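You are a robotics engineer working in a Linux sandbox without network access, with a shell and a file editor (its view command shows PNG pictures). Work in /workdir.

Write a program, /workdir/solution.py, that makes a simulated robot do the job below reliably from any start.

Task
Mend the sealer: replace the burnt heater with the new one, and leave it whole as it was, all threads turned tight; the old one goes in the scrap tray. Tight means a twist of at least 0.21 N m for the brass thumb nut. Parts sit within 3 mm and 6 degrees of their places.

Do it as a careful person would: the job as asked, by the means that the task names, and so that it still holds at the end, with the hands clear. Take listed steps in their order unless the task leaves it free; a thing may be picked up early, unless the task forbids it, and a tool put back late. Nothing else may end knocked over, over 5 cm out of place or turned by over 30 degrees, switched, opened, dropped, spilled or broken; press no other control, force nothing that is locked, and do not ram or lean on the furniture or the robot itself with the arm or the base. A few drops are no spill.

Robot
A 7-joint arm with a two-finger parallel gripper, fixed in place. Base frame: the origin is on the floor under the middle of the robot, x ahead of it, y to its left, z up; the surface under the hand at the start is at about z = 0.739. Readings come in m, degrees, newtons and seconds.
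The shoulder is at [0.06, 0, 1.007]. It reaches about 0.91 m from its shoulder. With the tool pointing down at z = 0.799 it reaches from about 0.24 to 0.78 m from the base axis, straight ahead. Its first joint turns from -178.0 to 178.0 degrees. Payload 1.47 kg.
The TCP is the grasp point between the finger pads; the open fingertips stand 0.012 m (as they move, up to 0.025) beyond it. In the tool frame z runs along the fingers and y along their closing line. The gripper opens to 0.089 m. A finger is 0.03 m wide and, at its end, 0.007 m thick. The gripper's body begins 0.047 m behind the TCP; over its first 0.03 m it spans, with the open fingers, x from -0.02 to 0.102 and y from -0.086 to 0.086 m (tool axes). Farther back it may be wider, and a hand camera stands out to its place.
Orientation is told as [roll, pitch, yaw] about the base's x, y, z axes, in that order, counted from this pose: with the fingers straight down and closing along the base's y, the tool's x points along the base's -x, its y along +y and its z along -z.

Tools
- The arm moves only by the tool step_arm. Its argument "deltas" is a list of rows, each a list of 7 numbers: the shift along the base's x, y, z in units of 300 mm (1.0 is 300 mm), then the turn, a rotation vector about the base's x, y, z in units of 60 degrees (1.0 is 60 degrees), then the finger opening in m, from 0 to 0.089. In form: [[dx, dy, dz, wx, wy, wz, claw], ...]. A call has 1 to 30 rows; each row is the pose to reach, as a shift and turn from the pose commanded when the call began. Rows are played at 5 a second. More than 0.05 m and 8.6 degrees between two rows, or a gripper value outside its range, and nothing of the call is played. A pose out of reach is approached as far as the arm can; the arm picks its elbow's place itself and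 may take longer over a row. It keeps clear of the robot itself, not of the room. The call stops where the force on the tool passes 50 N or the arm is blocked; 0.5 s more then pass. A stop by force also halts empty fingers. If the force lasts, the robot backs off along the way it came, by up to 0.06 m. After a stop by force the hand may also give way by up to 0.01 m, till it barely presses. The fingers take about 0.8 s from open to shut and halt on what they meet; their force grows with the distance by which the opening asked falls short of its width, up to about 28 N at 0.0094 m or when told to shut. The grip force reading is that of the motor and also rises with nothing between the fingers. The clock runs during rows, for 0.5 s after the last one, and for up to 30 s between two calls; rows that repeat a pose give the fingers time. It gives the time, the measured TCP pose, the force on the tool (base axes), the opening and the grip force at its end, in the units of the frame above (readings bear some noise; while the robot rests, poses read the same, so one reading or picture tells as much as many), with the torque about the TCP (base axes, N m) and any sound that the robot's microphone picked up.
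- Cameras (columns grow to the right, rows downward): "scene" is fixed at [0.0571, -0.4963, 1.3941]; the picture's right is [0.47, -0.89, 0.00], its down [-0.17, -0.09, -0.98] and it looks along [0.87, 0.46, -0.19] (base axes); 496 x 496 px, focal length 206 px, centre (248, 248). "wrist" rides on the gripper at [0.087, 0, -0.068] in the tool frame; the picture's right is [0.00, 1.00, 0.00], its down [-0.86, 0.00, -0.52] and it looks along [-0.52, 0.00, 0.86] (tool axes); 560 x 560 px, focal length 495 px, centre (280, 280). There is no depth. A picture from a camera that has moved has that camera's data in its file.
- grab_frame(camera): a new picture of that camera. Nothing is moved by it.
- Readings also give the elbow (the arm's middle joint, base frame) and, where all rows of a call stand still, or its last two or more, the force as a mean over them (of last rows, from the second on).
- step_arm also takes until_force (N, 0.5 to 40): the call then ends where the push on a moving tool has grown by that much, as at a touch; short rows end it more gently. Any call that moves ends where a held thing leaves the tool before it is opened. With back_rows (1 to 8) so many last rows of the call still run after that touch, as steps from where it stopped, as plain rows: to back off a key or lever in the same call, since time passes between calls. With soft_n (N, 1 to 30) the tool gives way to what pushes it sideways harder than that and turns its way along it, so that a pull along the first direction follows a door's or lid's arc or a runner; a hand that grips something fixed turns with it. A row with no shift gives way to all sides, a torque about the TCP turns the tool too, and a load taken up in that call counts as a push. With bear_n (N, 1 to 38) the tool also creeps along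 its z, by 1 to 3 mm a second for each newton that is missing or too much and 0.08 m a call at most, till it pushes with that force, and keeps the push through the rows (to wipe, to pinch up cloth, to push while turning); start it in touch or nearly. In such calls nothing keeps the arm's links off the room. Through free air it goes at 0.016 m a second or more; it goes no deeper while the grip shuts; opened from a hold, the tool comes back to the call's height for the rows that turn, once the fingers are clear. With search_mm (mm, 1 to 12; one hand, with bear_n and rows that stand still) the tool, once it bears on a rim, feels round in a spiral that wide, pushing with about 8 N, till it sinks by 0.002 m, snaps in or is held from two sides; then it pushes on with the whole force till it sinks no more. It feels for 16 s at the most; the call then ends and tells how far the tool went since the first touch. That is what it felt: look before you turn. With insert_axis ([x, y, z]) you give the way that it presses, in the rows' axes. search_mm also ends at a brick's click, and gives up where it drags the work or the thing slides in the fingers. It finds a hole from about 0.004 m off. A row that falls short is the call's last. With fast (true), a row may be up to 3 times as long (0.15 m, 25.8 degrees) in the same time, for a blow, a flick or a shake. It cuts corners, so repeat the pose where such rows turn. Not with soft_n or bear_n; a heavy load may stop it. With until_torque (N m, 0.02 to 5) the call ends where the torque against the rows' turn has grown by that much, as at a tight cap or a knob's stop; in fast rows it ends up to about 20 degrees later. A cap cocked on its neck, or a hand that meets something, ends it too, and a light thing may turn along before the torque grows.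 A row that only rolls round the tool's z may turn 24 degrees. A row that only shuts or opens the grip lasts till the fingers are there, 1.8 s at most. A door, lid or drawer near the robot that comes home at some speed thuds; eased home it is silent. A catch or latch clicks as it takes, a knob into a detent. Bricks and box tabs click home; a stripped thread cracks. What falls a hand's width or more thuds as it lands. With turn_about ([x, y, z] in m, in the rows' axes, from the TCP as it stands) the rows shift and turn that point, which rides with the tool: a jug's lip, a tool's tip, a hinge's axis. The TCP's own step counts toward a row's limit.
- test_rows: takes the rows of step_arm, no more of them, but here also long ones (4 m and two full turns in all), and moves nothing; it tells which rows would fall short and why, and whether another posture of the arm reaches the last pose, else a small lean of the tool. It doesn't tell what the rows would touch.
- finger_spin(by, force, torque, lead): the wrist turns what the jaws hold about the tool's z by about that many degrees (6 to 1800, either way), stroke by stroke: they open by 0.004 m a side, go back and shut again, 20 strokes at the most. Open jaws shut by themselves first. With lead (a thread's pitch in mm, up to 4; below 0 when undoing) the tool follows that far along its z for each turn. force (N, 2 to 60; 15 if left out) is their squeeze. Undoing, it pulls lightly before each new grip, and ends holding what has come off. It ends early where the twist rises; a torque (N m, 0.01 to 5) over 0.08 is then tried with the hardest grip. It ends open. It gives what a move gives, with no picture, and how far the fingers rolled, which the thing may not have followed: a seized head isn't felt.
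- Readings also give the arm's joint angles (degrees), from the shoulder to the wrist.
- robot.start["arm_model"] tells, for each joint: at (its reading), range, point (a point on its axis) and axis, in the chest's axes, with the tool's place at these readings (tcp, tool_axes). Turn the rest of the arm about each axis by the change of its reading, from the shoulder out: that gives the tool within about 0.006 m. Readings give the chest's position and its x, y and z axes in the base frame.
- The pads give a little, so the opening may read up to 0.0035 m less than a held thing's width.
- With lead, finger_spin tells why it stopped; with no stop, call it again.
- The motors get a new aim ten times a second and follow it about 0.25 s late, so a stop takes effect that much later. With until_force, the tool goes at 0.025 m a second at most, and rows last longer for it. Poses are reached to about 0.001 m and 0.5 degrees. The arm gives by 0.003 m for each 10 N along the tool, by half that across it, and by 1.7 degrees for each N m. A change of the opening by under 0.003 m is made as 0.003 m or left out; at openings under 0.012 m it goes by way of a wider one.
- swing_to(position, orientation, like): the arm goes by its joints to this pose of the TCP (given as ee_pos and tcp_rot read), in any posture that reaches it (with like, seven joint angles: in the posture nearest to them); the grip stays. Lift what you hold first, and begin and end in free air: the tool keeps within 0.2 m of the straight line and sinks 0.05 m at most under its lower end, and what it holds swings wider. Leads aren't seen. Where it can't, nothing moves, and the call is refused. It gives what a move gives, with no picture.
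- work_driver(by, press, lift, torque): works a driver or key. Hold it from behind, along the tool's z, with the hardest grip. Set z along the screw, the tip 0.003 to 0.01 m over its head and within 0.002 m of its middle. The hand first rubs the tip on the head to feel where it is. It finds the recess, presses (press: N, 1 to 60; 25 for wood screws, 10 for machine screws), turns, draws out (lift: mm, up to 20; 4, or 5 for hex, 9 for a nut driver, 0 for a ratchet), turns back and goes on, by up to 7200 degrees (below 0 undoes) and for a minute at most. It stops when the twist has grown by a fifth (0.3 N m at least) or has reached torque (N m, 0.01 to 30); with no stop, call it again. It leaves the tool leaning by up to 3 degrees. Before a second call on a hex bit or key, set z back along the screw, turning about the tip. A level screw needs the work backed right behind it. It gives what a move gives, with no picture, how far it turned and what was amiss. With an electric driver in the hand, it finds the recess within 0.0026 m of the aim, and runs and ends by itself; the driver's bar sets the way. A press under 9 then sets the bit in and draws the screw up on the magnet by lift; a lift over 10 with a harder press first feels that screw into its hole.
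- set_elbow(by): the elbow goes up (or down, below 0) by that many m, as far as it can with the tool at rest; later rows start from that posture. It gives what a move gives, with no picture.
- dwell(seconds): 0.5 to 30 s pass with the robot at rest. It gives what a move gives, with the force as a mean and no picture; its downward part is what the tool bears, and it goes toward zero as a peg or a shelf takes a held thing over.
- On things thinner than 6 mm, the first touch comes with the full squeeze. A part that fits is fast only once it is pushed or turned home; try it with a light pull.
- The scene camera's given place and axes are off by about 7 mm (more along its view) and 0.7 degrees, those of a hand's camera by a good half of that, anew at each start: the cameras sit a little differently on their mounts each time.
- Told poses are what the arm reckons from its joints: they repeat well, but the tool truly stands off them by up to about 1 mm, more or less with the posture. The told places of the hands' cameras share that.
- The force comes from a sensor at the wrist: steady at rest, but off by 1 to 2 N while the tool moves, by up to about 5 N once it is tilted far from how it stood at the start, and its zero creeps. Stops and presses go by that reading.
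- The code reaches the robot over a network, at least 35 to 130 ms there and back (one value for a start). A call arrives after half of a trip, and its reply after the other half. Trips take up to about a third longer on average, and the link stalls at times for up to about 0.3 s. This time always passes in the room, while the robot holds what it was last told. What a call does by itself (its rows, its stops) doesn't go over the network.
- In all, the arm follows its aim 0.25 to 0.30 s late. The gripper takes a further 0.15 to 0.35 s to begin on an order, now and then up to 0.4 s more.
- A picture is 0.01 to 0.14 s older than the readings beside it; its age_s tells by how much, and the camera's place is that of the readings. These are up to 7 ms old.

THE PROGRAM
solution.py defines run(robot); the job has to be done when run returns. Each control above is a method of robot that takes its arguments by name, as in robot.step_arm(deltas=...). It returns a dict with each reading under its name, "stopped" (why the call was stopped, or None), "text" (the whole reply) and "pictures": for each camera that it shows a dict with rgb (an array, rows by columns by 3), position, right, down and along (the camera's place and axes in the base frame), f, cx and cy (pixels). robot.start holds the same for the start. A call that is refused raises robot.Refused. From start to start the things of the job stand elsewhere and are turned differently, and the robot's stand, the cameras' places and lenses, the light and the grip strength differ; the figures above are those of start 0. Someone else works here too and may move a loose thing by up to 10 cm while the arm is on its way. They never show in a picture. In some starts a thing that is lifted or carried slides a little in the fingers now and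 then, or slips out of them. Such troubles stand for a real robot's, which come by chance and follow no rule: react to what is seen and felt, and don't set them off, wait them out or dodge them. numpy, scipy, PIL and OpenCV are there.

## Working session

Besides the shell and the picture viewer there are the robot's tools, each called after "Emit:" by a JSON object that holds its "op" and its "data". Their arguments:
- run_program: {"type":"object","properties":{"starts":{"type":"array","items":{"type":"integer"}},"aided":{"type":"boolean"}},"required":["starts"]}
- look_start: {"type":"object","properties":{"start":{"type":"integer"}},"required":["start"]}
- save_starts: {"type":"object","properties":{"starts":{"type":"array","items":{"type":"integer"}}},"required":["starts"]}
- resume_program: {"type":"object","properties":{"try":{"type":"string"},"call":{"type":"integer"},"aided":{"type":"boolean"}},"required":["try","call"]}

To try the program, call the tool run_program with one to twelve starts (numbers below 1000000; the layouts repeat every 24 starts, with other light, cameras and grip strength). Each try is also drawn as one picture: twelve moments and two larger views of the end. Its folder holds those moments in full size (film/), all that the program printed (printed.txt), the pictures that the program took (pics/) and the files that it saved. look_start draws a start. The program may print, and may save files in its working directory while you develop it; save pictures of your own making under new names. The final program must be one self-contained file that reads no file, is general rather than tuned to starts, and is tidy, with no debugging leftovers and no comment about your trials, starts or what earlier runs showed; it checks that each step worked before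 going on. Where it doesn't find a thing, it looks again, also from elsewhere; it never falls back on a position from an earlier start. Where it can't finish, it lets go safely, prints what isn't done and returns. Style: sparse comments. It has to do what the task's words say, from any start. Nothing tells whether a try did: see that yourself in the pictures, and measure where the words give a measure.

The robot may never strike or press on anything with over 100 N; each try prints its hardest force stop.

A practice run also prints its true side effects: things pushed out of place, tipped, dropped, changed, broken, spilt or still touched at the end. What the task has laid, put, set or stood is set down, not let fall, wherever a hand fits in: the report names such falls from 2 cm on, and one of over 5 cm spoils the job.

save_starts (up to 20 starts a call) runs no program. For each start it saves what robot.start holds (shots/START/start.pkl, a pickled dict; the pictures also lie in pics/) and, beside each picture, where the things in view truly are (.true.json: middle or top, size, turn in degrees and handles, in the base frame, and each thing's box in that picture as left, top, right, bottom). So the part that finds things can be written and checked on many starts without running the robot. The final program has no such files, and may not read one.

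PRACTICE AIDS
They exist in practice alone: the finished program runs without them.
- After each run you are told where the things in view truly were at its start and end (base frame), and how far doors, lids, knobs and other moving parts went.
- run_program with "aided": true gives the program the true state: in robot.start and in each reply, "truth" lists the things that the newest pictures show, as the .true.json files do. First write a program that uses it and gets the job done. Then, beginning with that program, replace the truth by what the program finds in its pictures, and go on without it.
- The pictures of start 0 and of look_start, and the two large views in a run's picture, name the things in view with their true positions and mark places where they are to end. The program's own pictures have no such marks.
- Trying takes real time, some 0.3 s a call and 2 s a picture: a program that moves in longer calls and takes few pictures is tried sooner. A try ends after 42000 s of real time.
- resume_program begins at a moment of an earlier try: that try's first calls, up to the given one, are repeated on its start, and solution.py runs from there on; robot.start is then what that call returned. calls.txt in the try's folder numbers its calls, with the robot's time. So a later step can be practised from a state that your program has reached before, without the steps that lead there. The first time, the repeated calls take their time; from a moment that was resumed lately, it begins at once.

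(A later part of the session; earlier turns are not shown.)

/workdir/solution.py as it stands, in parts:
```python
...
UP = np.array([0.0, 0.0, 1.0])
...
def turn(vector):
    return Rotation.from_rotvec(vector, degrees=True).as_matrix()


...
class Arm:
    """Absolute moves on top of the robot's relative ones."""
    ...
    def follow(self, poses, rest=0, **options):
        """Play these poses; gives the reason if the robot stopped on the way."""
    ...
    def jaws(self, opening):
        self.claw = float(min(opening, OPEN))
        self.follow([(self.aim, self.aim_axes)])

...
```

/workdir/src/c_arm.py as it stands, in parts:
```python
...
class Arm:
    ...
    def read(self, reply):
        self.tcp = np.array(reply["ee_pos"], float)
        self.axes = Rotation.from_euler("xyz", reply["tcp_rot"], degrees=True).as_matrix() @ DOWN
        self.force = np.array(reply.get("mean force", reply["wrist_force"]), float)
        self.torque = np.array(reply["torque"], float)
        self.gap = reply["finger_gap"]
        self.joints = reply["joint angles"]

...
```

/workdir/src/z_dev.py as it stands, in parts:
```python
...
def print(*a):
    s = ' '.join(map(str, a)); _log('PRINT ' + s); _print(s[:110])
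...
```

Emit:
{"op": "run_program", "data": {"starts": [0,2,5,10,13,16], "aided": true}}

```text
start 0: the program ran to its end; ended at 967 s after 516 calls; force stops 0; side effects: none; picture: runs/009_start0/film.png
truly, at the start (base frame, m): insulating washer middle [0.682, -0.063, 0.784], turned -77.0 degrees; insulating washer middle [0.698, -0.13, 0.784], turned -77.0 degrees; heater middle [0.714, 0.131, 0.75], turned -47.0 degrees; heater middle [0.698, -0.13, 0.8], turned -77.0 degrees; knurled fin wheel middle [0.682, -0.063, 0.824], turned -77.0 degrees; knurled fin wheel middle [0.698, -0.13, 0.824], turned -77.0 degrees; bronze wheel collar middle [0.682, -0.063, 0.844], turned -77.0 degrees; bearing bridge middle [0.69, -0.096, 0.856], turned -77.0 degrees; brass thumb nut middle [0.667, 0.001, 0.868], turned -77.0 degrees; brass thumb nut middle [0.713, -0.194, 0.868], turned -77.0 degrees; burnt heater middle [0.682, -0.063, 0.8], turned -77.0 degrees; scrap tray top [0.793, 0.298, 0.743], turned -77.0 degrees
truly, at the end (base frame, m): insulating washer middle [0.683, -0.062, 0.784], turned -77.0 degrees; insulating washer middle [0.698, -0.13, 0.784], turned -77.0 degrees; heater middle [0.682, -0.063, 0.8], turned -62.0 degrees; heater middle [0.698, -0.13, 0.8], turned -77.0 degrees; knurled fin wheel middle [0.682, -0.063, 0.824], turned -77.0 degrees; knurled fin wheel middle [0.698, -0.13, 0.824], turned -77.0 degrees; bearing bridge middle [0.69, -0.097, 0.856], turned -77.0 degrees; brass thumb nut middle [0.667, 0.001, 0.868], turned -45.0 degrees; brass thumb nut middle [0.713, -0.194, 0.868], turned -50.0 degrees; burnt heater middle [0.793, 0.298, 0.754], turned 3.0 degrees; scrap tray top [0.793, 0.298, 0.743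], turned -77.0 degrees
Trying again: the right thumb nut did not come off
Trying again: a move was stopped (stopped in row 6: the held thing left the tool; the commanded pose is now th
Trying again: the left thumb nut is not where it was
The sealer is mended.

start 2: the program ran to its end; ended at 758 s after 408 calls; force stops 0; side effects: none; picture: runs/009_start2/film.png
truly, at the start (base frame, m): insulating washer middle [0.592, 0.368, 0.785], turned -41.0 degrees; insulating washer middle [0.644, 0.323, 0.785], turned -41.0 degrees; heater middle [0.297, 0.494, 0.751], turned -172.0 degrees; heater middle [0.644, 0.323, 0.801], turned -41.0 degrees; knurled fin wheel middle [0.592, 0.368, 0.825], turned -41.0 degrees; knurled fin wheel middle [0.644, 0.323, 0.825], turned -41.0 degrees; bronze wheel collar middle [0.592, 0.368, 0.845], turned -41.0 degrees; bronze wheel collar middle [0.644, 0.323, 0.845], turned -41.0 degrees; bearing bridge middle [0.618, 0.346, 0.857], turned -41.0 degrees; brass thumb nut middle [0.542, 0.411, 0.869], turned -41.0 degrees; brass thumb nut middle [0.694, 0.281, 0.869], turned -41.0 degrees; burnt heater middle [0.592, 0.368, 0.801], turned -41.0 degrees; scrap tray top [0.469, 0.725, 0.744], turned -41.0 degrees
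truly, at the end (base frame, m): insulating washer middle [0.592, 0.368, 0.785], turned -41.0 degrees; heater middle [0.297, 0.494, 0.751], turned -172.0 degrees; knurled fin wheel middle [0.321, 0.338, 0.753], turned -41.0 degrees; knurled fin wheel middle [0.644, 0.323, 0.825], turned -41.0 degrees; bronze wheel collar middle [0.42, 0.515, 0.746], turned -41.0 degrees; bronze wheel collar middle [0.644, 0.323, 0.845], turned -41.0 degrees; bearing bridge middle [0.499, 0.237, 0.745], turned -41.0 degrees; brass thumb nut middle [0.401, 0.4, 0.748], turned 169.0 degrees; brass thumb nut middle [0.649, 0.136, 0.748], turned -173.0 degrees; burnt heater middle [0.465, 0.716, 0.755], turned 5.0 degrees; scrap tray top [0.469, 0.725, 0.744], turned -41.0 degrees
Trying again: the scrap tray is not where it was
Trying again: the burnt heater was not gripped
Trying again: the scrap tray is not where it was
Trying again: the scrap tray is not where it was
Trying again: the burnt heater was not seen in the tray
Stopped because the scrap tray was not found. Not done: put the burnt heater in the scrap tray; fit the new he

start 5: the program ran to its end; ended at 1321 s after 671 calls; force stops 0; side effects: none; picture: runs/009_start5/film.png
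truly, at the start (base frame, m): insulating washer middle [0.669, 0.274, 0.78], turned -45.0 degrees; insulating washer middle [0.718, 0.225, 0.78], turned -45.0 degrees; heater middle [0.563, 0.244, 0.746], turned -91.0 degrees; heater middle [0.718, 0.225, 0.796], turned -45.0 degrees; knurled fin wheel middle [0.669, 0.274, 0.821], turned -45.0 degrees; knurled fin wheel middle [0.718, 0.225, 0.821], turned -45.0 degrees; bronze wheel collar middle [0.669, 0.274, 0.84], turned -45.0 degrees; bronze wheel collar middle [0.718, 0.225, 0.84], turned -45.0 degrees; bearing bridge middle [0.694, 0.249, 0.852], turned -45.0 degrees; brass thumb nut middle [0.622, 0.32, 0.865], turned -45.0 degrees; brass thumb nut middle [0.765, 0.179, 0.865], turned -45.0 degrees; burnt heater middle [0.669, 0.274, 0.796], turned -45.0 degrees; scrap tray top [0.497, 0.409, 0.739], turned -170.0 degrees
truly, at the end (base frame, m): knurled fin wheel middle [0.669, 0.274, 0.821], turned -45.0 degrees; knurled fin wheel middle [0.718, 0.225, 0.821], turned -45.0 degrees; bearing bridge middle [0.693, 0.25, 0.852], turned -45.0 degrees; brass thumb nut middle [0.622, 0.32, 0.865], turned -9.0 degrees; brass thumb nut middle [0.765, 0.179, 0.865], turned 39.0 degrees; burnt heater middle [0.498, 0.41, 0.75], turned -50.0 degrees; scrap tray top [0.497, 0.409, 0.739], turned -170.0 degrees; scrap tray middle [0.497, 0.409, 0.75], turned -170.0 degrees
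Trying again: the new heater is not where it was
Trying again: the right thumb nut did not get tight
Trying again: the right thumb nut did not come off
The sealer is mended.

start 10: the program ran to its end; ended at 1766 s after 1015 calls; force stops 0; side effects: none; picture: runs/009_start10/film.png
truly, at the start (base frame, m): insulating washer middle [0.703, 0.194, 0.793], turned -58.0 degrees; insulating washer middle [0.74, 0.135, 0.793], turned -58.0 degrees; heater middle [0.595, 0.365, 0.759], turned 62.0 degrees; heater middle [0.74, 0.136, 0.809], turned -58.0 degrees; knurled fin wheel middle [0.703, 0.194, 0.834], turned -58.0 degrees; knurled fin wheel middle [0.74, 0.135, 0.834], turned -58.0 degrees; bronze wheel collar middle [0.703, 0.194, 0.853], turned -58.0 degrees; bearing bridge middle [0.722, 0.165, 0.865], turned -58.0 degrees; brass thumb nut middle [0.668, 0.249, 0.878], turned -58.0 degrees; brass thumb nut middle [0.775, 0.08, 0.878], turned -58.0 degrees; burnt heater middle [0.703, 0.194, 0.809], turned -58.0 degrees; scrap tray top [0.689, 0.57, 0.752], turned -58.0 degrees
truly, at the end (base frame, m): knurled fin wheel middle [0.703, 0.194, 0.834], turned -58.0 degrees; knurled fin wheel middle [0.74, 0.135, 0.834], turned -58.0 degrees; bearing bridge middle [0.721, 0.165, 0.865], turned -58.0 degrees; brass thumb nut middle [0.668, 0.249, 0.878], turned 82.0 degrees; brass thumb nut middle [0.775, 0.08, 0.878], turned 40.0 degrees; burnt heater middle [0.682, 0.563, 0.763], turned 17.0 degrees; scrap tray top [0.689, 0.57, 0.752], turned -58.0 degrees
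Trying again: a move was stopped (stopped in row 2: the held thing left the tool; the commanded pose is now th
Trying again: no grip on the burnt heater suits where it has to go
Trying again: no grip on the burnt heater suits where it has to go
Trying again: no grip on the burnt heater suits where it has to go
Trying again: the new heater was not gripped
Trying again: the left thumb nut did not get tight
Trying again: the left thumb nut did not get tight
Trying again: the right thumb nut did not get tight
The sealer is mended.

start 13: the program ran to its end; ended at 1122 s after 630 calls; force stops 0; side effects: none; picture: runs/009_start13/film.png
truly, at the start (base frame, m): heater middle [0.552, -0.607, 0.756], turned -42.0 degrees; knurled fin wheel middle [0.516, -0.467, 0.831], turned -133.0 degrees; knurled fin wheel middle [0.469, -0.517, 0.831], turned -133.0 degrees; bearing bridge middle [0.492, -0.492, 0.862], turned -133.0 degrees; brass thumb nut middle [0.561, -0.42, 0.875], turned -133.0 degrees; brass thumb nut middle [0.424, -0.565, 0.875], turned -133.0 degrees; scrap tray top [0.669, -0.256, 0.749], turned -33.0 degrees
truly, at the end (base frame, m): knurled fin wheel middle [0.516, -0.467, 0.831], turned -134.0 degrees; knurled fin wheel middle [0.469, -0.517, 0.831], turned -133.0 degrees; bearing bridge middle [0.493, -0.492, 0.862], turned -133.0 degrees; brass thumb nut middle [0.561, -0.42, 0.875], turned -15.0 degrees; brass thumb nut middle [0.424, -0.565, 0.875], turned -124.0 degrees; burnt heater middle [0.668, -0.256, 0.76], turned -133.0 degrees; scrap tray top [0.669, -0.256, 0.749], turned -33.0 degrees
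Trying again: the new heater was not gripped
Trying again: the collar slid in the fingers
Trying again: the left thumb nut did not get tight
The sealer is mended.

start 16: the program ran to its end; ended at 701 s after 406 calls; force stops 0; side effects: none; picture: runs/009_start16/film.png
truly, at the start (base frame, m): insulating washer middle [0.615, -0.292, 0.786], turned -104.0 degrees; insulating washer middle [0.598, -0.359, 0.786], turned -104.0 degrees; heater middle [0.708, -0.35, 0.752], turned -10.0 degrees; heater middle [0.598, -0.359, 0.802], turned -104.0 degrees; knurled fin wheel middle [0.615, -0.292, 0.826], turned -104.0 degrees; knurled fin wheel middle [0.598, -0.359, 0.826], turned -104.0 degrees; bearing bridge middle [0.606, -0.325, 0.858], turned -104.0 degrees; brass thumb nut middle [0.631, -0.228, 0.87], turned -104.0 degrees; brass thumb nut middle [0.581, -0.422, 0.87], turned -104.0 degrees; burnt heater middle [0.615, -0.292, 0.802], turned -104.0 degrees; scrap tray top [0.88, -0.024, 0.745], turned -104.0 degrees
truly, at the end (base frame, m): insulating washer middle [0.615, -0.292, 0.786], turned -104.0 degrees; heater middle [0.708, -0.35, 0.752], turned -10.0 degrees; knurled fin wheel middle [0.443, -0.077, 0.754], turned -104.0 degrees; knurled fin wheel middle [0.598, -0.359, 0.826], turned -104.0 degrees; bronze wheel collar middle [0.671, -0.074, 0.747], turned -104.0 degrees; bronze wheel collar middle [0.598, -0.359, 0.846], turned -104.0 degrees; bearing bridge middle [0.451, -0.285, 0.746], turned -104.0 degrees; brass thumb nut middle [0.559, -0.107, 0.748], turned 103.0 degrees; brass thumb nut middle [0.46, -0.494, 0.748], turned 121.0 degrees; burnt heater middle [0.584, -0.009, 0.752], turned -105.0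 degrees; scrap tray top [0.88, -0.024, 0.745], turned -104.0 degrees
Trying again: the scrap tray is not where it was
Trying again: the scrap tray is not where it was
Trying again: the scrap tray is not where it was
Trying again: the scrap tray is not where it was
Trying again: the scrap tray is not where it was
Stopped because the scrap tray was not found. Not done: put the burnt heater in the scrap tray; fit the new he
```

```bash
cd /workdir; cat > why.py <<'EOF'
import sys,glob
pat,key=sys.argv[1],sys.argv[2]; b=int(sys.argv[3]) if len(sys.argv)>3 else 6; a=int(sys.argv[4]) if len(sys.argv)>4 else 0; mx=int(sys.argv[5]) if len(sys.argv)>5 else 1
for f in sorted(glob.glob(f'runs/{pat}/log.txt')):
    L=open(f).read().split('\n'); n=0
    for i,l in enumerate(L):
        if key in l and n<mx:
            n+=1; print('==',f.split('/')[1])
            for m in L[max(0,i-b):i+a+1]: print(m.replace('stopped in row','STOP').replace('the force on the tool changed by as much','force')[:150].rstrip())
EOF
python3 why.py '009_start*' 'tray is not where' 6; python3 why.py '009_start*' 'did not come off' 8;  python3 why.py '009_start*' 'slid in' 12
```

```text
== 009_start16
243 t434 scrap.take.pick_up.travel p305.1,-100.8,58.5 r-0.1,31.9,75.5 F-0.9,-1.0,-1.5 T0.10,-0.15,0.09 g54.8 q0,102,134
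244 t438 scrap.go_over p359.9,183.0,153.2 r0.0,31.7,165.4 F-0.5,-0.5,-0.9 T0.06,-0.03,0.05 g54.8 q20,53,31
245 LOOK scrap.sight scrap tray true-held old [-0.   0.2 -0.6] yaw -15.0 tilt 0
   FIND 0.37 [ 0.3 -0.1  0.2] y75.5
246 t440 back_off p359.9,182.9,153.3 r0.0,31.7,165.4 F-0.4,-0.5,-1.0 T0.04,-0.02,0.04 g54.8 q20,53,31
247 t441 back_off p359.9,182.9,153.3 r0.0,31.7,165.4 F-0.5,-0.4,-1.1 T0.06,-0.02,0.05 g54.8 q20,53,31
PRINT Trying again: the scrap tray is not where it was
== 009_start2
245 t457 scrap.go_over p357.4,178.7,235.5 r0.3,31.5,-120.5 F0.3,-0.1,-1.6 T-0.01,-0.04,-0.02 g54.8 q-31,38,-8
246 t459 scrap.go_over p357.4,178.2,151.8 r0.4,31.4,-120.6 F0.4,-0.7,-1.2 T0.01,-0.07,-0.03 g54.8 q-31,50,-12
247 LOOK scrap.sight scrap tray true-held old [ 0.3  0.3 -0.2] yaw 59.0 tilt 0
   FIND 0.37 [0.5 0.1 0.3] y139.4
248 t460 back_off p357.8,178.5,152.6 r0.4,31.5,-120.6 F0.6,-0.5,-1.1 T-0.02,-0.07,-0.04 g54.8 q-31,50,-12
249 t461 back_off p357.8,178.5,152.6 r0.4,31.5,-120.6 F0.7,-0.5,-1.0 T-0.03,-0.09,-0.05 g54.8 q-31,50,-12
PRINT Trying again: the scrap tray is not where it was
== 009_start0
172 t296 remove.unscrew.regrip.close_on.jaws p-100.4,-0.6,156.3 r0.2,0.0,53.1 F0.7,-0.4,0.1 T-0.01,0.02,-0.01 g29.6 q-7,57,108
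173 t299 remove.unscrew.stroke p-99.6,0.8,156.9 r0.3,0.2,-160.0 F-0.5,2.9,1.6 T0.01,0.02,-0.03 g29.6 q19,58,-30
174 t300 remove.unscrew.stroke p-99.0,0.4,157.0 r0.2,0.0,-86.7 F2.1,1.3,2.4 T0.01,0.01,0.01 g29.6 q30,57,-100
175 t302 remove.unscrew p-99.0,0.4,157.0 r0.2,0.1,-86.8 F0.6,4.6,-5.4 T0.00,-0.17,0.00 g29.6 q30,57,-100
176 t304 remove.unscrew.draw_off p-98.7,0.6,161.6 r-0.6,0.4,-86.5 F-0.7,9.6,-19.0 T0.04,-0.24,-0.01 g28.7 q30,55,-100
177 t305 remove.unscrew.draw_off p-101.4,-0.6,191.6 r0.2,-0.2,-86.8 F0.0,-0.1,0.6 T0.00,-0.03,0.01 g0.0 q30,52,-101  STOP 4: the held thing left the t
178 t306 back_off p-101.4,-0.6,191.5 r0.0,-0.1,-86.8 F0.2,0.0,-0.3 T-0.03,0.00,0.00 g0.0 q29,51,-101
179 t307 back_off p-101.4,-0.6,191.6 r0.0,-0.1,-86.8 F0.1,-0.1,-0.1 T-0.02,-0.02,0.00 g0.0 q29,51,-101
PRINT Trying again: the right thumb nut did not come off
== 009_start5
536 t1015 screw_on.unscrew.stroke p-98.2,-1.1,158.5 r0.3,11.9,163.9 F0.5,-6.6,1.1 T-0.07,0.10,-0.05 g29.5 q-28,57,25
537 t1018 screw_on.unscrew.stroke p-100.6,-2.0,158.8 r0.0,11.6,-116.0 F1.2,-4.2,1.1 T-0.13,0.17,-0.04 g29.5 q-5,49,-57
538 t1020 screw_on.unscrew p-100.6,-2.0,158.8 r-0.1,11.6,-116.0 F-0.5,-2.6,-6.5 T-0.08,0.06,-0.04 g29.5 q-5,49,-57
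539 t1022 screw_on.unscrew.draw_off p-100.6,-1.7,159.0 r-0.6,11.0,-116.1 F-4.7,3.2,-18.3 T-0.12,-0.11,-0.06 g29.5 q-5,47,-57
540 t1024 screw_on.unscrew.draw_off p-100.9,-1.6,160.5 r-1.1,10.5,-116.2 F-1.6,1.1,-4.3 T-0.09,-0.03,-0.03 g29.5 q-4,43,-56  STOP 6: the arm was block
541 t1025 back_off p-100.9,-1.6,160.5 r-1.1,10.5,-116.2 F-1.6,2.0,-3.9 T-0.05,-0.08,-0.03 g29.5 q-4,43,-56
542 t1027 back_off.jaws p-100.9,-1.6,160.5 r-1.1,10.5,-116.3 F-0.1,-0.1,0.2 T0.00,0.01,0.00 g40.0 q-4,43,-56
543 t1028 back_off p-100.7,-2.2,178.2 r-1.1,10.5,-116.3 F-0.2,0.2,0.4 T-0.02,0.06,0.01 g40.0 q-4,39,-55
PRINT Trying again: the right thumb nut did not come off
== 009_start13
   FIND 0.74 [-0.  -0.3 -0. ] y0.0
298 t559 fit.take.pick_up.reach_down.travel p99.5,-240.0,51.9 r0.0,-0.4,46.4 F0.0,-0.1,-0.1 T-0.01,-0.01,-0.02 g47.9 q-14,140,92
299 t561 fit.take.pick_up.reach_down p99.6,-239.5,26.5 r0.0,-0.4,46.3 F0.1,0.1,0.3 T0.00,0.01,-0.01 g47.9 q-13,141,91
300 t563 fit.take.pick_up.close_on.jaws p99.6,-239.6,26.5 r0.0,-0.4,46.4 F0.1,-0.1,0.2 T-0.01,0.01,-0.01 g32.0 q-13,141,91
301 LOOK fit.take.pick_up.sight collar
   FIND 0.57 [ 0.3  0.1 -0. ] y0.0
302 t564 fit.take.pick_up.travel p99.5,-240.3,56.6 r0.0,-0.4,46.4 F0.1,0.1,-0.5 T0.01,0.02,-0.02 g32.0 q-14,140,93
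303 t568 fit.slide_on.go_over p34.2,-0.5,162.0 r0.1,-0.4,46.3 F0.2,0.1,-0.3 T-0.01,0.03,-0.02 g32.0 q-14,70,83
304 LOOK fit.slide_on.has_slid collar true-held collar [-0.8 -0.8 -1.4] yaw -133.0 tilt 0
   FIND 0.56 [-1.4 -0.4  0. ] y0.0
305 t569 back_off p34.4,-0.3,162.4 r0.0,-0.4,46.3 F0.1,-0.1,-0.3 T-0.02,0.00,-0.02 g32.0 q-14,70,83
306 t570 back_off p34.4,-0.3,162.3 r0.0,-0.4,46.3 F0.1,-0.1,-0.5 T-0.03,0.00,-0.01 g32.0 q-14,70,83
PRINT Trying again: the collar slid in the fingers
```

```bash
cd /workdir && grep -n "run_down.stroke\|tighten.close\|slide_on \|PRINT" runs/009_start13/log.txt | sed 's/stopped in row/STOP/' | cut -d: -f2- | cut -c1-135 | tail -42
```

```text
481 t819 screw_on.run_down.stroke p99.8,0.7,155.2 r0.2,0.4,103.4 F-1.1,3.2,0.3 T0.00,0.07,0.00 g29.9 q-20,70,30  
482 t820 screw_on.run_down.stroke p99.6,0.2,154.7 r0.0,0.1,30.2 F-1.5,0.7,0.5 T0.01,0.03,0.01 g29.9 q-32,70,98  
487 t829 screw_on.run_down.stroke p99.6,0.8,154.1 r0.0,0.3,103.2 F0.5,4.1,0.4 T-0.10,0.17,0.00 g29.2 q-19,71,30  
488 t831 screw_on.run_down.stroke p99.2,-0.1,153.9 r-0.2,0.1,30.0 F-2.7,0.9,0.4 T-0.03,0.04,-0.01 g29.2 q-32,70,99  
493 t841 screw_on.run_down.stroke p99.8,0.8,153.0 r0.0,0.4,103.4 F-0.3,3.7,0.2 T-0.01,0.01,0.01 g29.5 q-19,71,30  
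494 t842 screw_on.run_down.stroke p99.6,-0.1,152.9 r-0.2,0.1,29.7 F-0.5,4.9,0.3 T0.05,0.08,0.01 g29.2 q-31,70,99  
499 t851 screw_on.run_down.stroke p99.7,0.8,152.6 r0.2,0.3,103.8 F-0.3,4.2,0.3 T-0.03,0.04,0.01 g29.9 q-18,71,30  
500 t853 screw_on.run_down.stroke p99.5,0.4,152.3 r0.0,0.3,30.3 F-0.3,4.4,0.4 T0.06,0.05,0.00 g29.9 q-31,70,99  
505 t866 screw_on.run_down.stroke p99.6,1.1,151.5 r0.1,0.3,108.3 F-0.5,4.3,0.2 T-0.05,0.01,0.01 g29.2 q-17,71,26  
506 t870 screw_on.run_down.stroke p99.3,0.0,151.3 r-0.1,0.1,30.1 F-1.5,1.0,0.3 T0.02,0.03,-0.01 g29.2 q-31,70,99  
511 t883 screw_on.run_down.stroke p99.6,0.8,150.6 r0.0,0.3,108.2 F0.3,3.7,0.0 T-0.01,0.00,0.01 g29.5 q-17,71,26  
512 t887 screw_on.run_down.stroke p99.3,0.3,150.3 r0.0,0.1,30.3 F-0.7,1.5,0.1 T0.01,0.04,-0.02 g29.2 q-30,70,99  
517 t900 screw_on.run_down.stroke p99.6,0.4,150.0 r-0.1,0.3,108.4 F-0.8,3.9,0.0 T-0.05,0.02,0.01 g29.9 q-17,71,26  
518 t904 screw_on.run_down.stroke p99.4,-0.1,149.8 r-0.1,-0.1,30.2 F-0.5,4.4,0.1 T-0.05,0.11,0.01 g29.9 q-30,71,99  
523 t917 screw_on.run_down.stroke p99.8,0.8,148.9 r0.2,0.5,108.4 F-0.7,3.8,0.1 T-0.05,0.07,0.01 g29.5 q-17,71,26  
524 t921 screw_on.run_down.stroke p99.7,-0.0,148.6 r0.0,0.3,30.3 F-0.5,5.0,0.0 T0.01,0.01,0.01 g29.5 q-30,70,99  
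529 t934 screw_on.run_down.stroke p99.9,0.7,149.0 r0.1,0.3,108.4 F-0.8,3.9,0.1 T-0.01,0.02,0.02 g29.2 q-17,71,26  
530 t937 screw_on.run_down.stroke p100.2,0.3,148.7 r-0.1,0.2,66.5 F0.2,1.3,0.1 T-0.07,-0.23,-0.15 g28.8 q-24,71,65  STOP 11: the torque
533 t942 screw_on.tighten.close_on.jaws p100.1,0.3,149.1 r0.1,0.3,160.4 F0.9,-0.3,0.2 T0.08,0.07,-0.03 g29.2 q-8,72,-23  
557 t978 screw_on.slide_on p-100.3,0.1,156.7 r-0.1,0.4,-127.2 F1.3,-2.7,5.4 T0.06,0.09,0.01 g29.2 q3,61,-109  
558 t980 screw_on.run_down.stroke p-99.6,-0.0,156.3 r-0.2,0.3,86.0 F2.0,-1.2,3.2 T0.05,0.07,0.01 g29.2 q-22,62,29  
559 t982 screw_on.run_down.stroke p-99.5,0.4,156.0 r-0.2,0.2,12.8 F2.1,1.8,2.1 T0.03,0.06,0.00 g29.2 q-34,61,98  
564 t991 screw_on.run_down.stroke p-99.8,0.2,155.1 r-0.1,0.3,85.9 F3.1,-1.2,0.5 T0.01,0.05,0.01 g29.5 q-22,62,29  
565 t992 screw_on.run_down.stroke p-99.9,0.3,154.8 r0.0,0.1,12.7 F3.1,-1.3,0.1 T0.00,0.05,0.02 g29.5 q-33,61,99  
570 t1001 screw_on.run_down.stroke p-99.5,0.1,154.4 r-0.1,-0.1,86.1 F2.7,-0.9,0.9 T0.01,0.04,0.01 g29.5 q-21,62,29  
571 t1003 screw_on.run_down.stroke p-99.5,0.7,154.1 r-0.1,-0.1,12.8 F2.2,2.2,0.1 T0.02,0.03,0.01 g29.5 q-33,62,99  
576 t1012 screw_on.run_down.stroke p-99.1,-0.5,153.0 r0.0,0.0,86.1 F3.7,-2.9,1.2 T-0.05,0.06,0.02 g28.8 q-22,62,29  
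577 t1013 screw_on.run_down.stroke p-99.3,0.8,153.0 r0.0,-0.1,13.0 F2.8,0.8,0.1 T0.01,0.03,-0.01 g28.8 q-34,61,98  
582 t1022 screw_on.run_down.stroke p-99.6,-0.1,152.1 r-0.1,0.0,86.0 F2.6,-1.2,0.3 T0.00,0.07,0.00 g29.5 q-22,62,29  
583 t1023 screw_on.run_down.stroke p-99.5,0.7,151.7 r-0.1,0.0,12.6 F2.7,1.8,0.1 T0.02,0.08,0.02 g29.5 q-33,62,99  
588 t1032 screw_on.run_down.stroke p-99.3,-0.1,151.7 r-0.3,0.1,86.1 F2.9,-0.8,0.4 T-0.01,0.05,0.01 g29.5 q-21,63,29  
589 t1033 screw_on.run_down.stroke p-99.2,0.7,151.6 r-0.1,0.0,12.8 F2.9,1.2,0.1 T-0.08,-0.06,0.00 g29.5 q-33,62,99  
594 t1046 screw_on.run_down.stroke p-99.3,-0.3,150.4 r0.0,0.1,91.2 F2.7,-1.2,0.6 T-0.01,0.05,0.01 g28.8 q-22,62,24  
595 t1050 screw_on.run_down.stroke p-99.2,0.7,150.5 r0.0,0.1,12.9 F2.7,1.6,0.1 T-0.01,0.13,0.00 g28.8 q-34,61,98  
600 t1063 screw_on.run_down.stroke p-99.0,-0.2,150.1 r0.0,-0.1,91.3 F2.7,-1.3,0.3 T-0.02,0.02,0.01 g29.5 q-21,62,24  
601 t1067 screw_on.run_down.stroke p-99.2,0.7,149.7 r-0.1,-0.1,12.7 F2.4,1.4,0.1 T-0.01,0.04,0.01 g29.5 q-33,62,98  
606 t1080 screw_on.run_down.stroke p-99.2,-0.2,149.4 r0.1,0.0,91.2 F2.7,-0.9,0.4 T-0.02,0.04,0.00 g29.5 q-20,63,24  
607 t1084 screw_on.run_down.stroke p-99.1,0.6,148.9 r-0.1,-0.1,13.0 F2.7,1.2,0.0 T0.06,0.02,0.00 g29.5 q-35,62,97  
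612 t1097 screw_on.run_down.stroke p-99.1,-0.5,148.8 r0.0,0.1,91.2 F2.5,-1.1,0.3 T-0.03,0.01,0.01 g28.8 q-22,63,24  
613 t1100 screw_on.run_down.stroke p-98.9,0.0,148.5 r0.1,-0.1,49.7 F1.6,-0.7,-0.1 T-0.16,-0.10,-0.18 g28.8 q-28,62,63  STOP 10: the tor
616 t1104 screw_on.tighten.close_on.jaws p-100.1,-0.2,148.9 r0.0,0.1,143.2 F1.1,-0.3,-0.1 T-0.17,-0.01,-0.13 g29.2 q-12,63,-25  
PRINT The sealer is mended.
```

```bash
cd /workdir && python3 why.py '009_start13' 'did not get tight' 100 | awk 'NR<=42' | sed 's/screw_on.//' | cut -c1-120; grep "^53[1-9]\|^540\|^61[4-9]\|^62[0-4]" runs/009_start13/log.txt | sed 's/screw_on.//' | cut -c1-120
```

```text
== 009_start13
349 LOOK take.pick_up.sight left thumb nut
   FIND 0.73 [-0.1  0.7  0. ] y0.0
350 t643 take.pick_up.travel p160.9,-141.6,57.3 r0.2,0.0,46.8 F-0.0,0.3,-0.5 T0.03,0.04,-0.02 g28.8 q-19,116,93
351 t648 slide_on.go_over p116.8,-38.4,185.9 r0.1,-0.3,-164.7 F0.3,0.4,0.2 T0.00,0.07,-0.02 g28.8 q-4,81,-54
352 t651 slide_on.go_over p101.0,-0.6,180.5 r0.1,-0.2,-110.1 F0.2,0.4,-0.3 T0.02,0.07,-0.01 g28.8 q5,68,-108
353 LOOK slide_on.has_slid left thumb nut true-held nut [ 0.8  0.2 -0.1] yaw -95.0 tilt 0
   FIND 0.64 [ 0.8  0.4 -0. ] y0.0
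354 t652 slide_on.travel p100.6,-1.2,170.0 r0.1,-0.2,-110.2 F-0.1,0.2,-0.2 T0.03,0.01,-0.01 g28.8 q5,70,-108
355 t656 slide_on p99.7,0.1,156.7 r0.2,-0.3,-110.2 F-1.2,1.1,5.8 T0.15,0.18,0.00 g28.8 q5,71,-108
356 t657 run_down.stroke p99.7,0.1,156.7 r0.1,-0.2,-127.8 F-0.3,1.1,0.3 T-0.02,0.05,0.02 g28.8 q2,71,-91  STOP 4: the to
357 t659 tighten.let_go.jaws p99.7,0.1,156.7 r0.1,-0.2,-127.8 F0.1,0.4,0.2 T0.03,0.06,-0.01 g38.2 q2,71,-91
358 t661 tighten.stroke p100.0,0.8,155.7 r0.0,0.0,160.0 F0.1,0.1,0.3 T0.02,0.04,-0.01 g38.2 q-11,70,-24
359 t662 tighten.close_on.jaws p100.2,0.7,155.7 r0.0,0.0,160.0 F0.6,-0.1,0.4 T0.04,0.03,-0.01 g29.9 q-10,70,-24
360 t663 tighten.stroke p100.1,0.6,155.7 r-0.1,0.1,158.6 F0.3,-0.3,2.0 T0.05,0.08,0.02 g29.9 q-11,70,-22
361 t664 tighten.stroke p100.1,0.6,155.7 r-0.1,0.1,157.3 F0.0,0.0,2.8 T0.03,0.05,0.02 g29.9 q-11,70,-21
362 t665 tighten.stroke p100.1,0.6,155.7 r0.0,0.1,155.8 F-0.1,0.1,2.9 T0.03,0.04,0.02 g29.9 q-11,70,-20
363 t666 tighten.stroke p100.1,0.6,155.7 r0.0,0.1,154.1 F-0.1,0.4,2.8 T0.04,0.06,0.02 g29.9 q-12,70,-18
364 t667 tighten.stroke p100.1,0.6,155.7 r0.0,0.1,152.7 F0.1,0.3,2.9 T0.02,0.06,0.01 g29.9 q-12,70,-17
365 t668 tighten.stroke p100.1,0.6,155.7 r0.0,0.1,151.2 F0.0,0.8,0.9 T0.01,0.02,0.01 g29.9 q-12,70,-16
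366 t669 tighten.stroke p100.1,0.6,155.7 r0.0,0.1,149.7 F-0.1,0.5,0.6 T0.04,0.03,0.01 g29.9 q-12,70,-14
367 t670 tighten.stroke p100.1,0.6,155.7 r0.0,0.1,148.3 F-0.0,0.3,0.4 T0.03,0.03,0.01 g29.9 q-13,70,-13
368 t671 tighten.stroke p100.1,0.6,155.7 r0.0,0.1,146.8 F0.1,0.2,0.3 T0.01,0.03,0.02 g29.9 q-13,70,-11
369 t672 tighten.stroke p100.1,0.6,155.7 r-0.1,0.1,145.1 F-0.0,0.3,0.4 T0.04,0.04,0.01 g29.9 q-13,70,-10
370 t673 tighten.stroke p100.1,0.6,155.7 r0.0,0.1,143.6 F0.1,0.2,0.4 T0.04,0.03,0.01 g29.9 q-13,70,-8
371 t674 tighten.stroke p100.1,0.6,155.7 r0.0,0.1,142.2 F0.2,0.2,0.3 T0.02,0.05,0.01 g29.9 q-14,70,-7
372 t675 tighten.stroke p100.1,0.6,155.7 r0.0,0.1,140.7 F0.1,0.1,0.3 T0.02,0.03,0.02 g29.9 q-14,70,-6
373 t676 tighten.stroke p100.1,0.6,155.7 r0.0,0.2,139.3 F-0.1,0.2,0.2 T0.03,0.04,0.01 g29.9 q-14,70,-4
374 t677 tighten.stroke p100.1,0.6,155.7 r0.0,0.2,137.6 F-0.3,0.3,0.2 T0.04,0.06,0.01 g29.9 q-14,70,-3
375 t678 tighten.stroke p100.1,0.6,155.7 r0.0,0.2,136.1 F-0.4,0.2,0.4 T0.03,0.03,0.00 g29.9 q-15,70,-1
376 t679 tighten.stroke p100.1,0.6,155.7 r0.0,0.2,134.7 F-0.1,0.3,0.2 T0.03,0.05,0.01 g29.9 q-15,71,0
377 t680 tighten.stroke p100.1,0.6,155.7 r0.0,0.2,133.0 F0.2,0.2,0.3 T0.03,0.05,0.02 g29.9 q-15,71,2
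378 t681 tighten.stroke p100.1,0.6,155.6 r0.0,0.2,131.6 F0.3,0.2,0.3 T0.02,0.05,0.02 g29.9 q-16,71,3
379 t682 tighten.stroke p100.1,0.6,155.6 r0.0,0.2,129.9 F0.4,0.2,0.2 T0.00,0.05,0.01 g29.9 q-16,71,4
380 t683 tighten.stroke p100.1,0.6,155.6 r0.0,0.2,128.5 F0.2,0.2,0.3 T0.02,0.05,0.02 g29.9 q-16,71,6
381 t684 tighten.stroke p100.1,0.6,155.6 r0.0,0.2,127.1 F0.1,0.2,0.4 T0.03,0.05,0.01 g29.9 q-16,71,7
382 t685 tighten.stroke p100.1,0.6,155.6 r0.0,0.2,125.4 F-0.1,0.2,0.2 T0.02,0.04,0.01 g29.9 q-17,71,9
383 t686 tighten.stroke p100.1,0.6,155.6 r0.0,0.2,124.0 F-0.1,0.2,0.2 T0.01,0.04,0.02 g29.9 q-17,71,10
384 t687 tighten.stroke p100.1,0.6,155.6 r0.0,0.2,122.4 F-0.1,-0.0,0.4 T0.02,0.01,0.01 g29.9 q-17,71,12
385 t688 tighten.stroke p100.1,0.6,155.6 r0.0,0.2,121.0 F-0.2,0.1,0.4 T0.04,0.01,0.02 g29.9 q-17,71,13
386 t689 tighten.let_go.jaws p100.1,0.6,155.6 r0.0,0.2,121.0 F-0.2,0.1,0.3 T0.04,-0.01,0.00 g38.9 q-17,71,13
387 t691 tighten.stroke p100.5,0.6,155.6 r0.0,0.2,160.0 F-0.0,0.3,0.3 T0.03,0.05,-0.01 g38.9 q-10,71,-24
531 t938 tighten.let_go.jaws p100.2,0.3,148.8 r-0.1,0.2,66.6 F0.3,-0.1,0.4 T-0.04,0.03,-0.01 g38.2 q-24,71,65  
532 t940 tighten.stroke p99.9,0.4,149.2 r0.1,0.3,160.0 F0.4,-0.1,0.0 T-0.04,0.04,-0.01 g38.2 q-8,72,-23  
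533 t942 tighten.close_on.jaws p100.1,0.3,149.1 r0.1,0.3,160.4 F0.9,-0.3,0.2 T0.08,0.07,-0.03 g29.2 q-8,72,-23  
534 t943 tighten.stroke p100.0,0.2,149.1 r0.0,0.2,159.1 F0.4,-0.8,0.2 T-0.01,0.04,0.14 g29.2 q-8,72,-22  
535 t944 tighten.stroke p100.1,0.1,149.0 r0.1,0.2,157.6 F0.4,-0.2,0.1 T-0.01,0.05,0.20 g29.2 q-8,72,-20  
536 t945 tighten.stroke p100.1,0.1,149.0 r0.1,0.2,156.3 F0.2,-0.2,0.2 T0.03,0.04,0.18 g29.2 q-8,72,-19  
537 t946 tighten.stroke p100.1,0.1,149.0 r0.1,0.2,154.6 F0.1,-0.3,0.0 T-0.02,0.05,0.23 g29.2 q-9,72,-18  
538 t947 tighten.stroke p100.0,0.1,148.9 r0.1,0.2,153.5 F-0.1,-0.2,0.1 T-0.05,0.05,0.27 g28.8 q-9,72,-17  
539 t948 tighten.stroke p100.0,0.1,148.9 r0.2,0.2,151.8 F-0.1,-0.4,0.0 T-0.09,0.06,0.30 g28.8 q-9,72,-15  
540 t949 tighten.stroke p99.9,-0.2,148.8 r-0.1,0.2,150.3 F-0.1,-0.7,0.4 T-0.11,-0.04,0.24 g28.8 q-9,72,-14  
614 t1101 tighten.let_go.jaws p-99.0,0.1,148.5 r0.1,-0.1,50.3 F0.1,-0.1,0.0 T-0.03,0.01,-0.02 g38.2 q-28,62,63  
615 t1103 tighten.stroke p-100.5,-0.0,149.5 r0.1,0.1,143.2 F0.2,-0.1,-0.2 T-0.01,0.02,-0.02 g38.2 q-12,63,-25  
616 t1104 tighten.close_on.jaws p-100.1,-0.2,148.9 r0.0,0.1,143.2 F1.1,-0.3,-0.1 T-0.17,-0.01,-0.13 g29.2 q-12,63,-25  
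617 t1106 tighten.stroke p-100.1,-0.2,148.9 r0.0,0.1,142.0 F0.5,-0.3,-0.1 T0.02,-0.02,0.16 g29.2 q-12,63,-24  
618 t1106 tighten.stroke p-100.0,-0.2,148.9 r0.0,0.1,140.4 F0.2,-0.2,-0.1 T-0.02,0.02,0.18 g29.2 q-13,63,-22  
619 t1108 tighten.stroke p-100.0,-0.2,148.8 r0.0,0.1,139.0 F0.1,0.0,-0.1 T-0.05,0.03,0.22 g29.2 q-13,63,-21  
620 t1108 tighten.stroke p-100.0,-0.1,148.8 r0.0,0.1,137.5 F0.3,-0.1,-0.1 T-0.06,-0.01,0.22 g28.8 q-13,63,-20  
621 t1110 tighten.stroke p-100.0,-0.0,148.8 r-0.1,0.1,136.4 F0.4,0.0,0.0 T-0.06,0.05,0.22 g28.8 q-14,63,-18  
622 t1111 tighten.stroke p-100.0,-0.2,148.8 r-0.1,0.1,134.6 F0.3,-0.4,-0.1 T-0.01,-0.02,0.30 g28.8 q-14,63,-17  
623 t1112 tighten.stroke p-100.0,-0.2,148.8 r-0.1,0.0,132.9 F0.2,-0.2,-0.1 T-0.02,-0.01,0.33 g28.8 q-14,63,-15  
624 t1113 tighten.stroke p-100.0,-0.2,148.8 r-0.1,0.0,131.9 F0.0,-0.3,-0.1 T0.00,-0.04,0.27 g28.8 q-14,63,-14  
```

```bash
cd /workdir && grep "^54[0-7]\|^62[4-9]" runs/009_start13/log.txt | sed 's/screw_on.//' | cut -c1-120; sed -n 612,618p runs/009_start13/calls.txt | cut -c1-150; cat src/[a-d]_*.py > solution.py; cat >> solution.py <<'EOF'

def run(robot):
    arm = Arm(robot)
    arm.claw = 0.0385
    r = robot.step_arm(deltas=[[0,0,0,0,0,0,0.0385]]*3)
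    print(r['text'])
    arm.jaws(0.0)
    for k in range(30):
        arm.follow([(arm.aim, turn(UP*-2.0) @ arm.aim_axes)])
        ts=[arm.torque[2]]; heard=''
        for _ in range(4):
            r = robot.dwell(seconds=0.5); ts.append(r['torque'][2]); heard+=''.join(l for l in r['text'].split('\n') if l.startswith('heard'))
        y=''
        if k%2==0:
            t=robot.grab_frame(camera='wrist')['truth']
            y=min((x for x in t if 'nut' in x['name']),key=lambda x:np.linalg.norm(x['centre']-arm.tcp))['yaw']
        print(2*k+2,*ts,y,heard)
EOF
```

```text
540 t949 tighten.stroke p99.9,-0.2,148.8 r-0.1,0.2,150.3 F-0.1,-0.7,0.4 T-0.11,-0.04,0.24 g28.8 q-9,72,-14  
541 t950 tighten.stroke p100.0,-0.1,148.8 r-0.1,0.2,148.7 F0.1,-0.2,0.1 T-0.03,0.01,0.40 g28.8 q-10,72,-12  
542 t951 let_go.jaws p99.8,0.1,149.0 r-0.1,0.2,148.2 F0.5,-0.1,0.0 T-0.05,0.05,-0.02 g43.2 q-10,72,-12  
543 t952 check_seated.rise.travel p99.7,0.2,177.9 r-0.1,0.2,148.2 F0.4,0.0,0.0 T-0.04,0.06,-0.02 g43.2 q-10,68,-12  
544 t954 check_seated.jaws p99.4,0.0,178.0 r-0.1,0.2,148.2 F0.4,-0.1,0.2 T-0.04,0.05,-0.02 g88.6 q-10,68,-12  
545 LOOK check_seated left thumb nut
546 t958 take.pick_up.go_over p-220.5,-60.7,86.5 r-0.1,0.3,46.8 F0.3,0.0,0.2 T-0.02,0.04,-0.01 g88.6 q-29,75,52  
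547 LOOK take.pick_up.sight right thumb nut
624 t1113 tighten.stroke p-100.0,-0.2,148.8 r-0.1,0.0,131.9 F0.0,-0.3,-0.1 T0.00,-0.04,0.27 g28.8 q-14,63,-14  
625 t1114 tighten.stroke p-100.0,-0.2,148.8 r-0.1,0.0,130.4 F-0.2,-0.6,-0.2 T0.01,0.00,0.40 g28.8 q-14,63,-13  
626 t1116 let_go.jaws p-100.2,-0.1,149.1 r-0.1,0.0,129.4 F0.4,-0.1,-0.1 T-0.04,0.03,-0.02 g43.2 q-15,62,-12  
627 t1118 check_seated.rise.travel p-100.3,0.5,178.1 r-0.1,0.0,129.4 F0.1,0.0,-0.1 T-0.01,0.03,-0.02 g43.2 q-15,58,-12  
628 t1119 check_seated.jaws p-100.0,0.6,178.0 r-0.1,0.0,129.4 F0.1,0.0,-0.1 T-0.01,0.03,-0.02 g88.6 q-15,58,-12  
629 LOOK check_seated right thumb nut
612 1097.2 s step_arm
613 1099.7 s step_arm
614 1100.9 s step_arm
615 1103.1 s step_arm
616 1104.5 s step_arm
617 1105.5 s step_arm
618 1106.5 s step_arm
```

Emit:
{"op": "resume_program", "data": {"try": "009_start13", "call": 615, "aided": true}}

```text
start 13: the program ran to its end; ended at 1259 s after 167 calls; force stops 0; side effects: fin nut1 is still touched; picture: runs/010_start13/film.png
truly, at the start (base frame, m): heater middle [0.552, -0.607, 0.756], turned -42.0 degrees; knurled fin wheel middle [0.516, -0.467, 0.831], turned -133.0 degrees; knurled fin wheel middle [0.469, -0.517, 0.831], turned -133.0 degrees; bearing bridge middle [0.492, -0.492, 0.862], turned -133.0 degrees; brass thumb nut middle [0.561, -0.42, 0.875], turned -133.0 degrees; brass thumb nut middle [0.424, -0.565, 0.875], turned -133.0 degrees; scrap tray top [0.669, -0.256, 0.749], turned -33.0 degrees
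truly, at the end (base frame, m): insulating washer middle [0.516, -0.467, 0.79], turned -133.0 degrees; insulating washer middle [0.469, -0.517, 0.79], turned -133.0 degrees; heater middle [0.516, -0.467, 0.806], turned -133.0 degrees; heater middle [0.469, -0.517, 0.806], turned -133.0 degrees; knurled fin wheel middle [0.516, -0.467, 0.831], turned -134.0 degrees; knurled fin wheel middle [0.469, -0.517, 0.831], turned -133.0 degrees; bronze wheel collar middle [0.516, -0.467, 0.85], turned -133.0 degrees; bronze wheel collar middle [0.469, -0.517, 0.85], turned -133.0 degrees; bearing bridge middle [0.493, -0.492, 0.862], turned -133.0 degrees; brass thumb nut middle [0.424, -0.565, 0.875], turned -130.0 degrees; burnt heater middle [0.668, -0.256, 0.76], turned -133.0 degrees; scrap tray top [0.669, -0.256, 0.749], turned -33.0 degrees; leaflet middle [0.788, -0.703, 0.878], turned -130.0 degrees; scrap tray middle [0.669, -0.256, 0.76], turned -33.0 degrees
time_s: 1104.3
ee_pos: [0.4225, -0.565, 0.8946]
tcp_rot: [0.1, 0.1, 143.2]
wrist_force: [0.0, 0.1, -0.2]
mean force: [-0.02, 0.18, -0.16]
torque: [0.0, 0.0, -0.02]
finger_gap: 0.0382
grip_force: 0.0
joint angles: [-50.1, 46.0, -12.4, 62.8, 9.3, 72.0, -24.8]
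elbow: [0.2089, -0.1961, 1.174]
joints allow a turn about the tool's z of: [210.0, -160.0]
chest position: [0.0001, 0.0, 1.007]
chest axes: [[1.0, 0.0, 0.0], [0.0, 1.0, 0.0], [0.0, 0.0, 1.0]]
2 0.15 0.01 -0.05 -0.15 -0.01 -116.0 
4 0.16 0.18 0.02 0.07 -0.13  
6 0.23 0.14 0.18 -0.03 0.16 -118.0 
8 0.24 0.1 0.05 0.19 0.09  
10 0.32 0.3 0.24 0.05 0.2 -121.0 
12 0.32 0.34 0.08 0.2 -0.02  
14 0.43 0.38 0.09 0.16 0.18 -124.0 
16 0.42 0.4 0.09 0.06 0.26  
18 0.48 0.36 0.22 0.35 0.06 -127.0 
20 0.43 0.3 0.32 0.31 0.31  
22 0.36 0.22 0.17 0.1 0.04 -128.0 
24 0.19 0.26 0.11 0.02 0.07  
26 0.35 0.26 0.24 0.03 -0.01 -128.0 
28 0.32 0.18 0.29 0.11 -0.01  
30 0.26 0.16 0.07 0.16 0.04 -129.0 
32 0.22 0.17 0.11 0.25 0.03  
34 0.25 0.07 0.11 0.05 0.16 -129.0 
36 0.22 0.22 0.02 0.18 0.14  
38 0.17 0.05 0.03 -0.04 0.13 -129.0 
40 0.14 0.03 -0.11 0.02 0.04  
42 0.11 -0.06 -0.17 -0.07 -0.11 -129.0 
44 0.17 0.01 -0.07 -0.08 -0.07  
46 0.22 0.12 0.13 -0.07 0.08 -129.0 
48 0.33 0.2 0.1 0.02 0.1  
50 0.43 0.33 0.07 0.29 0.08 -129.0 
52 0.44 0.24 0.25 0.2 0.04  
54 0.39 0.19 0.26 0.18 0.14 -130.0 
56 0.26 0.13 0.26 0.02 0.12  
58 0.36 0.24 0.2 0.05 0.01 -130.0 
60 0.25 0.02 -0.02 -0.02 -0.02
```

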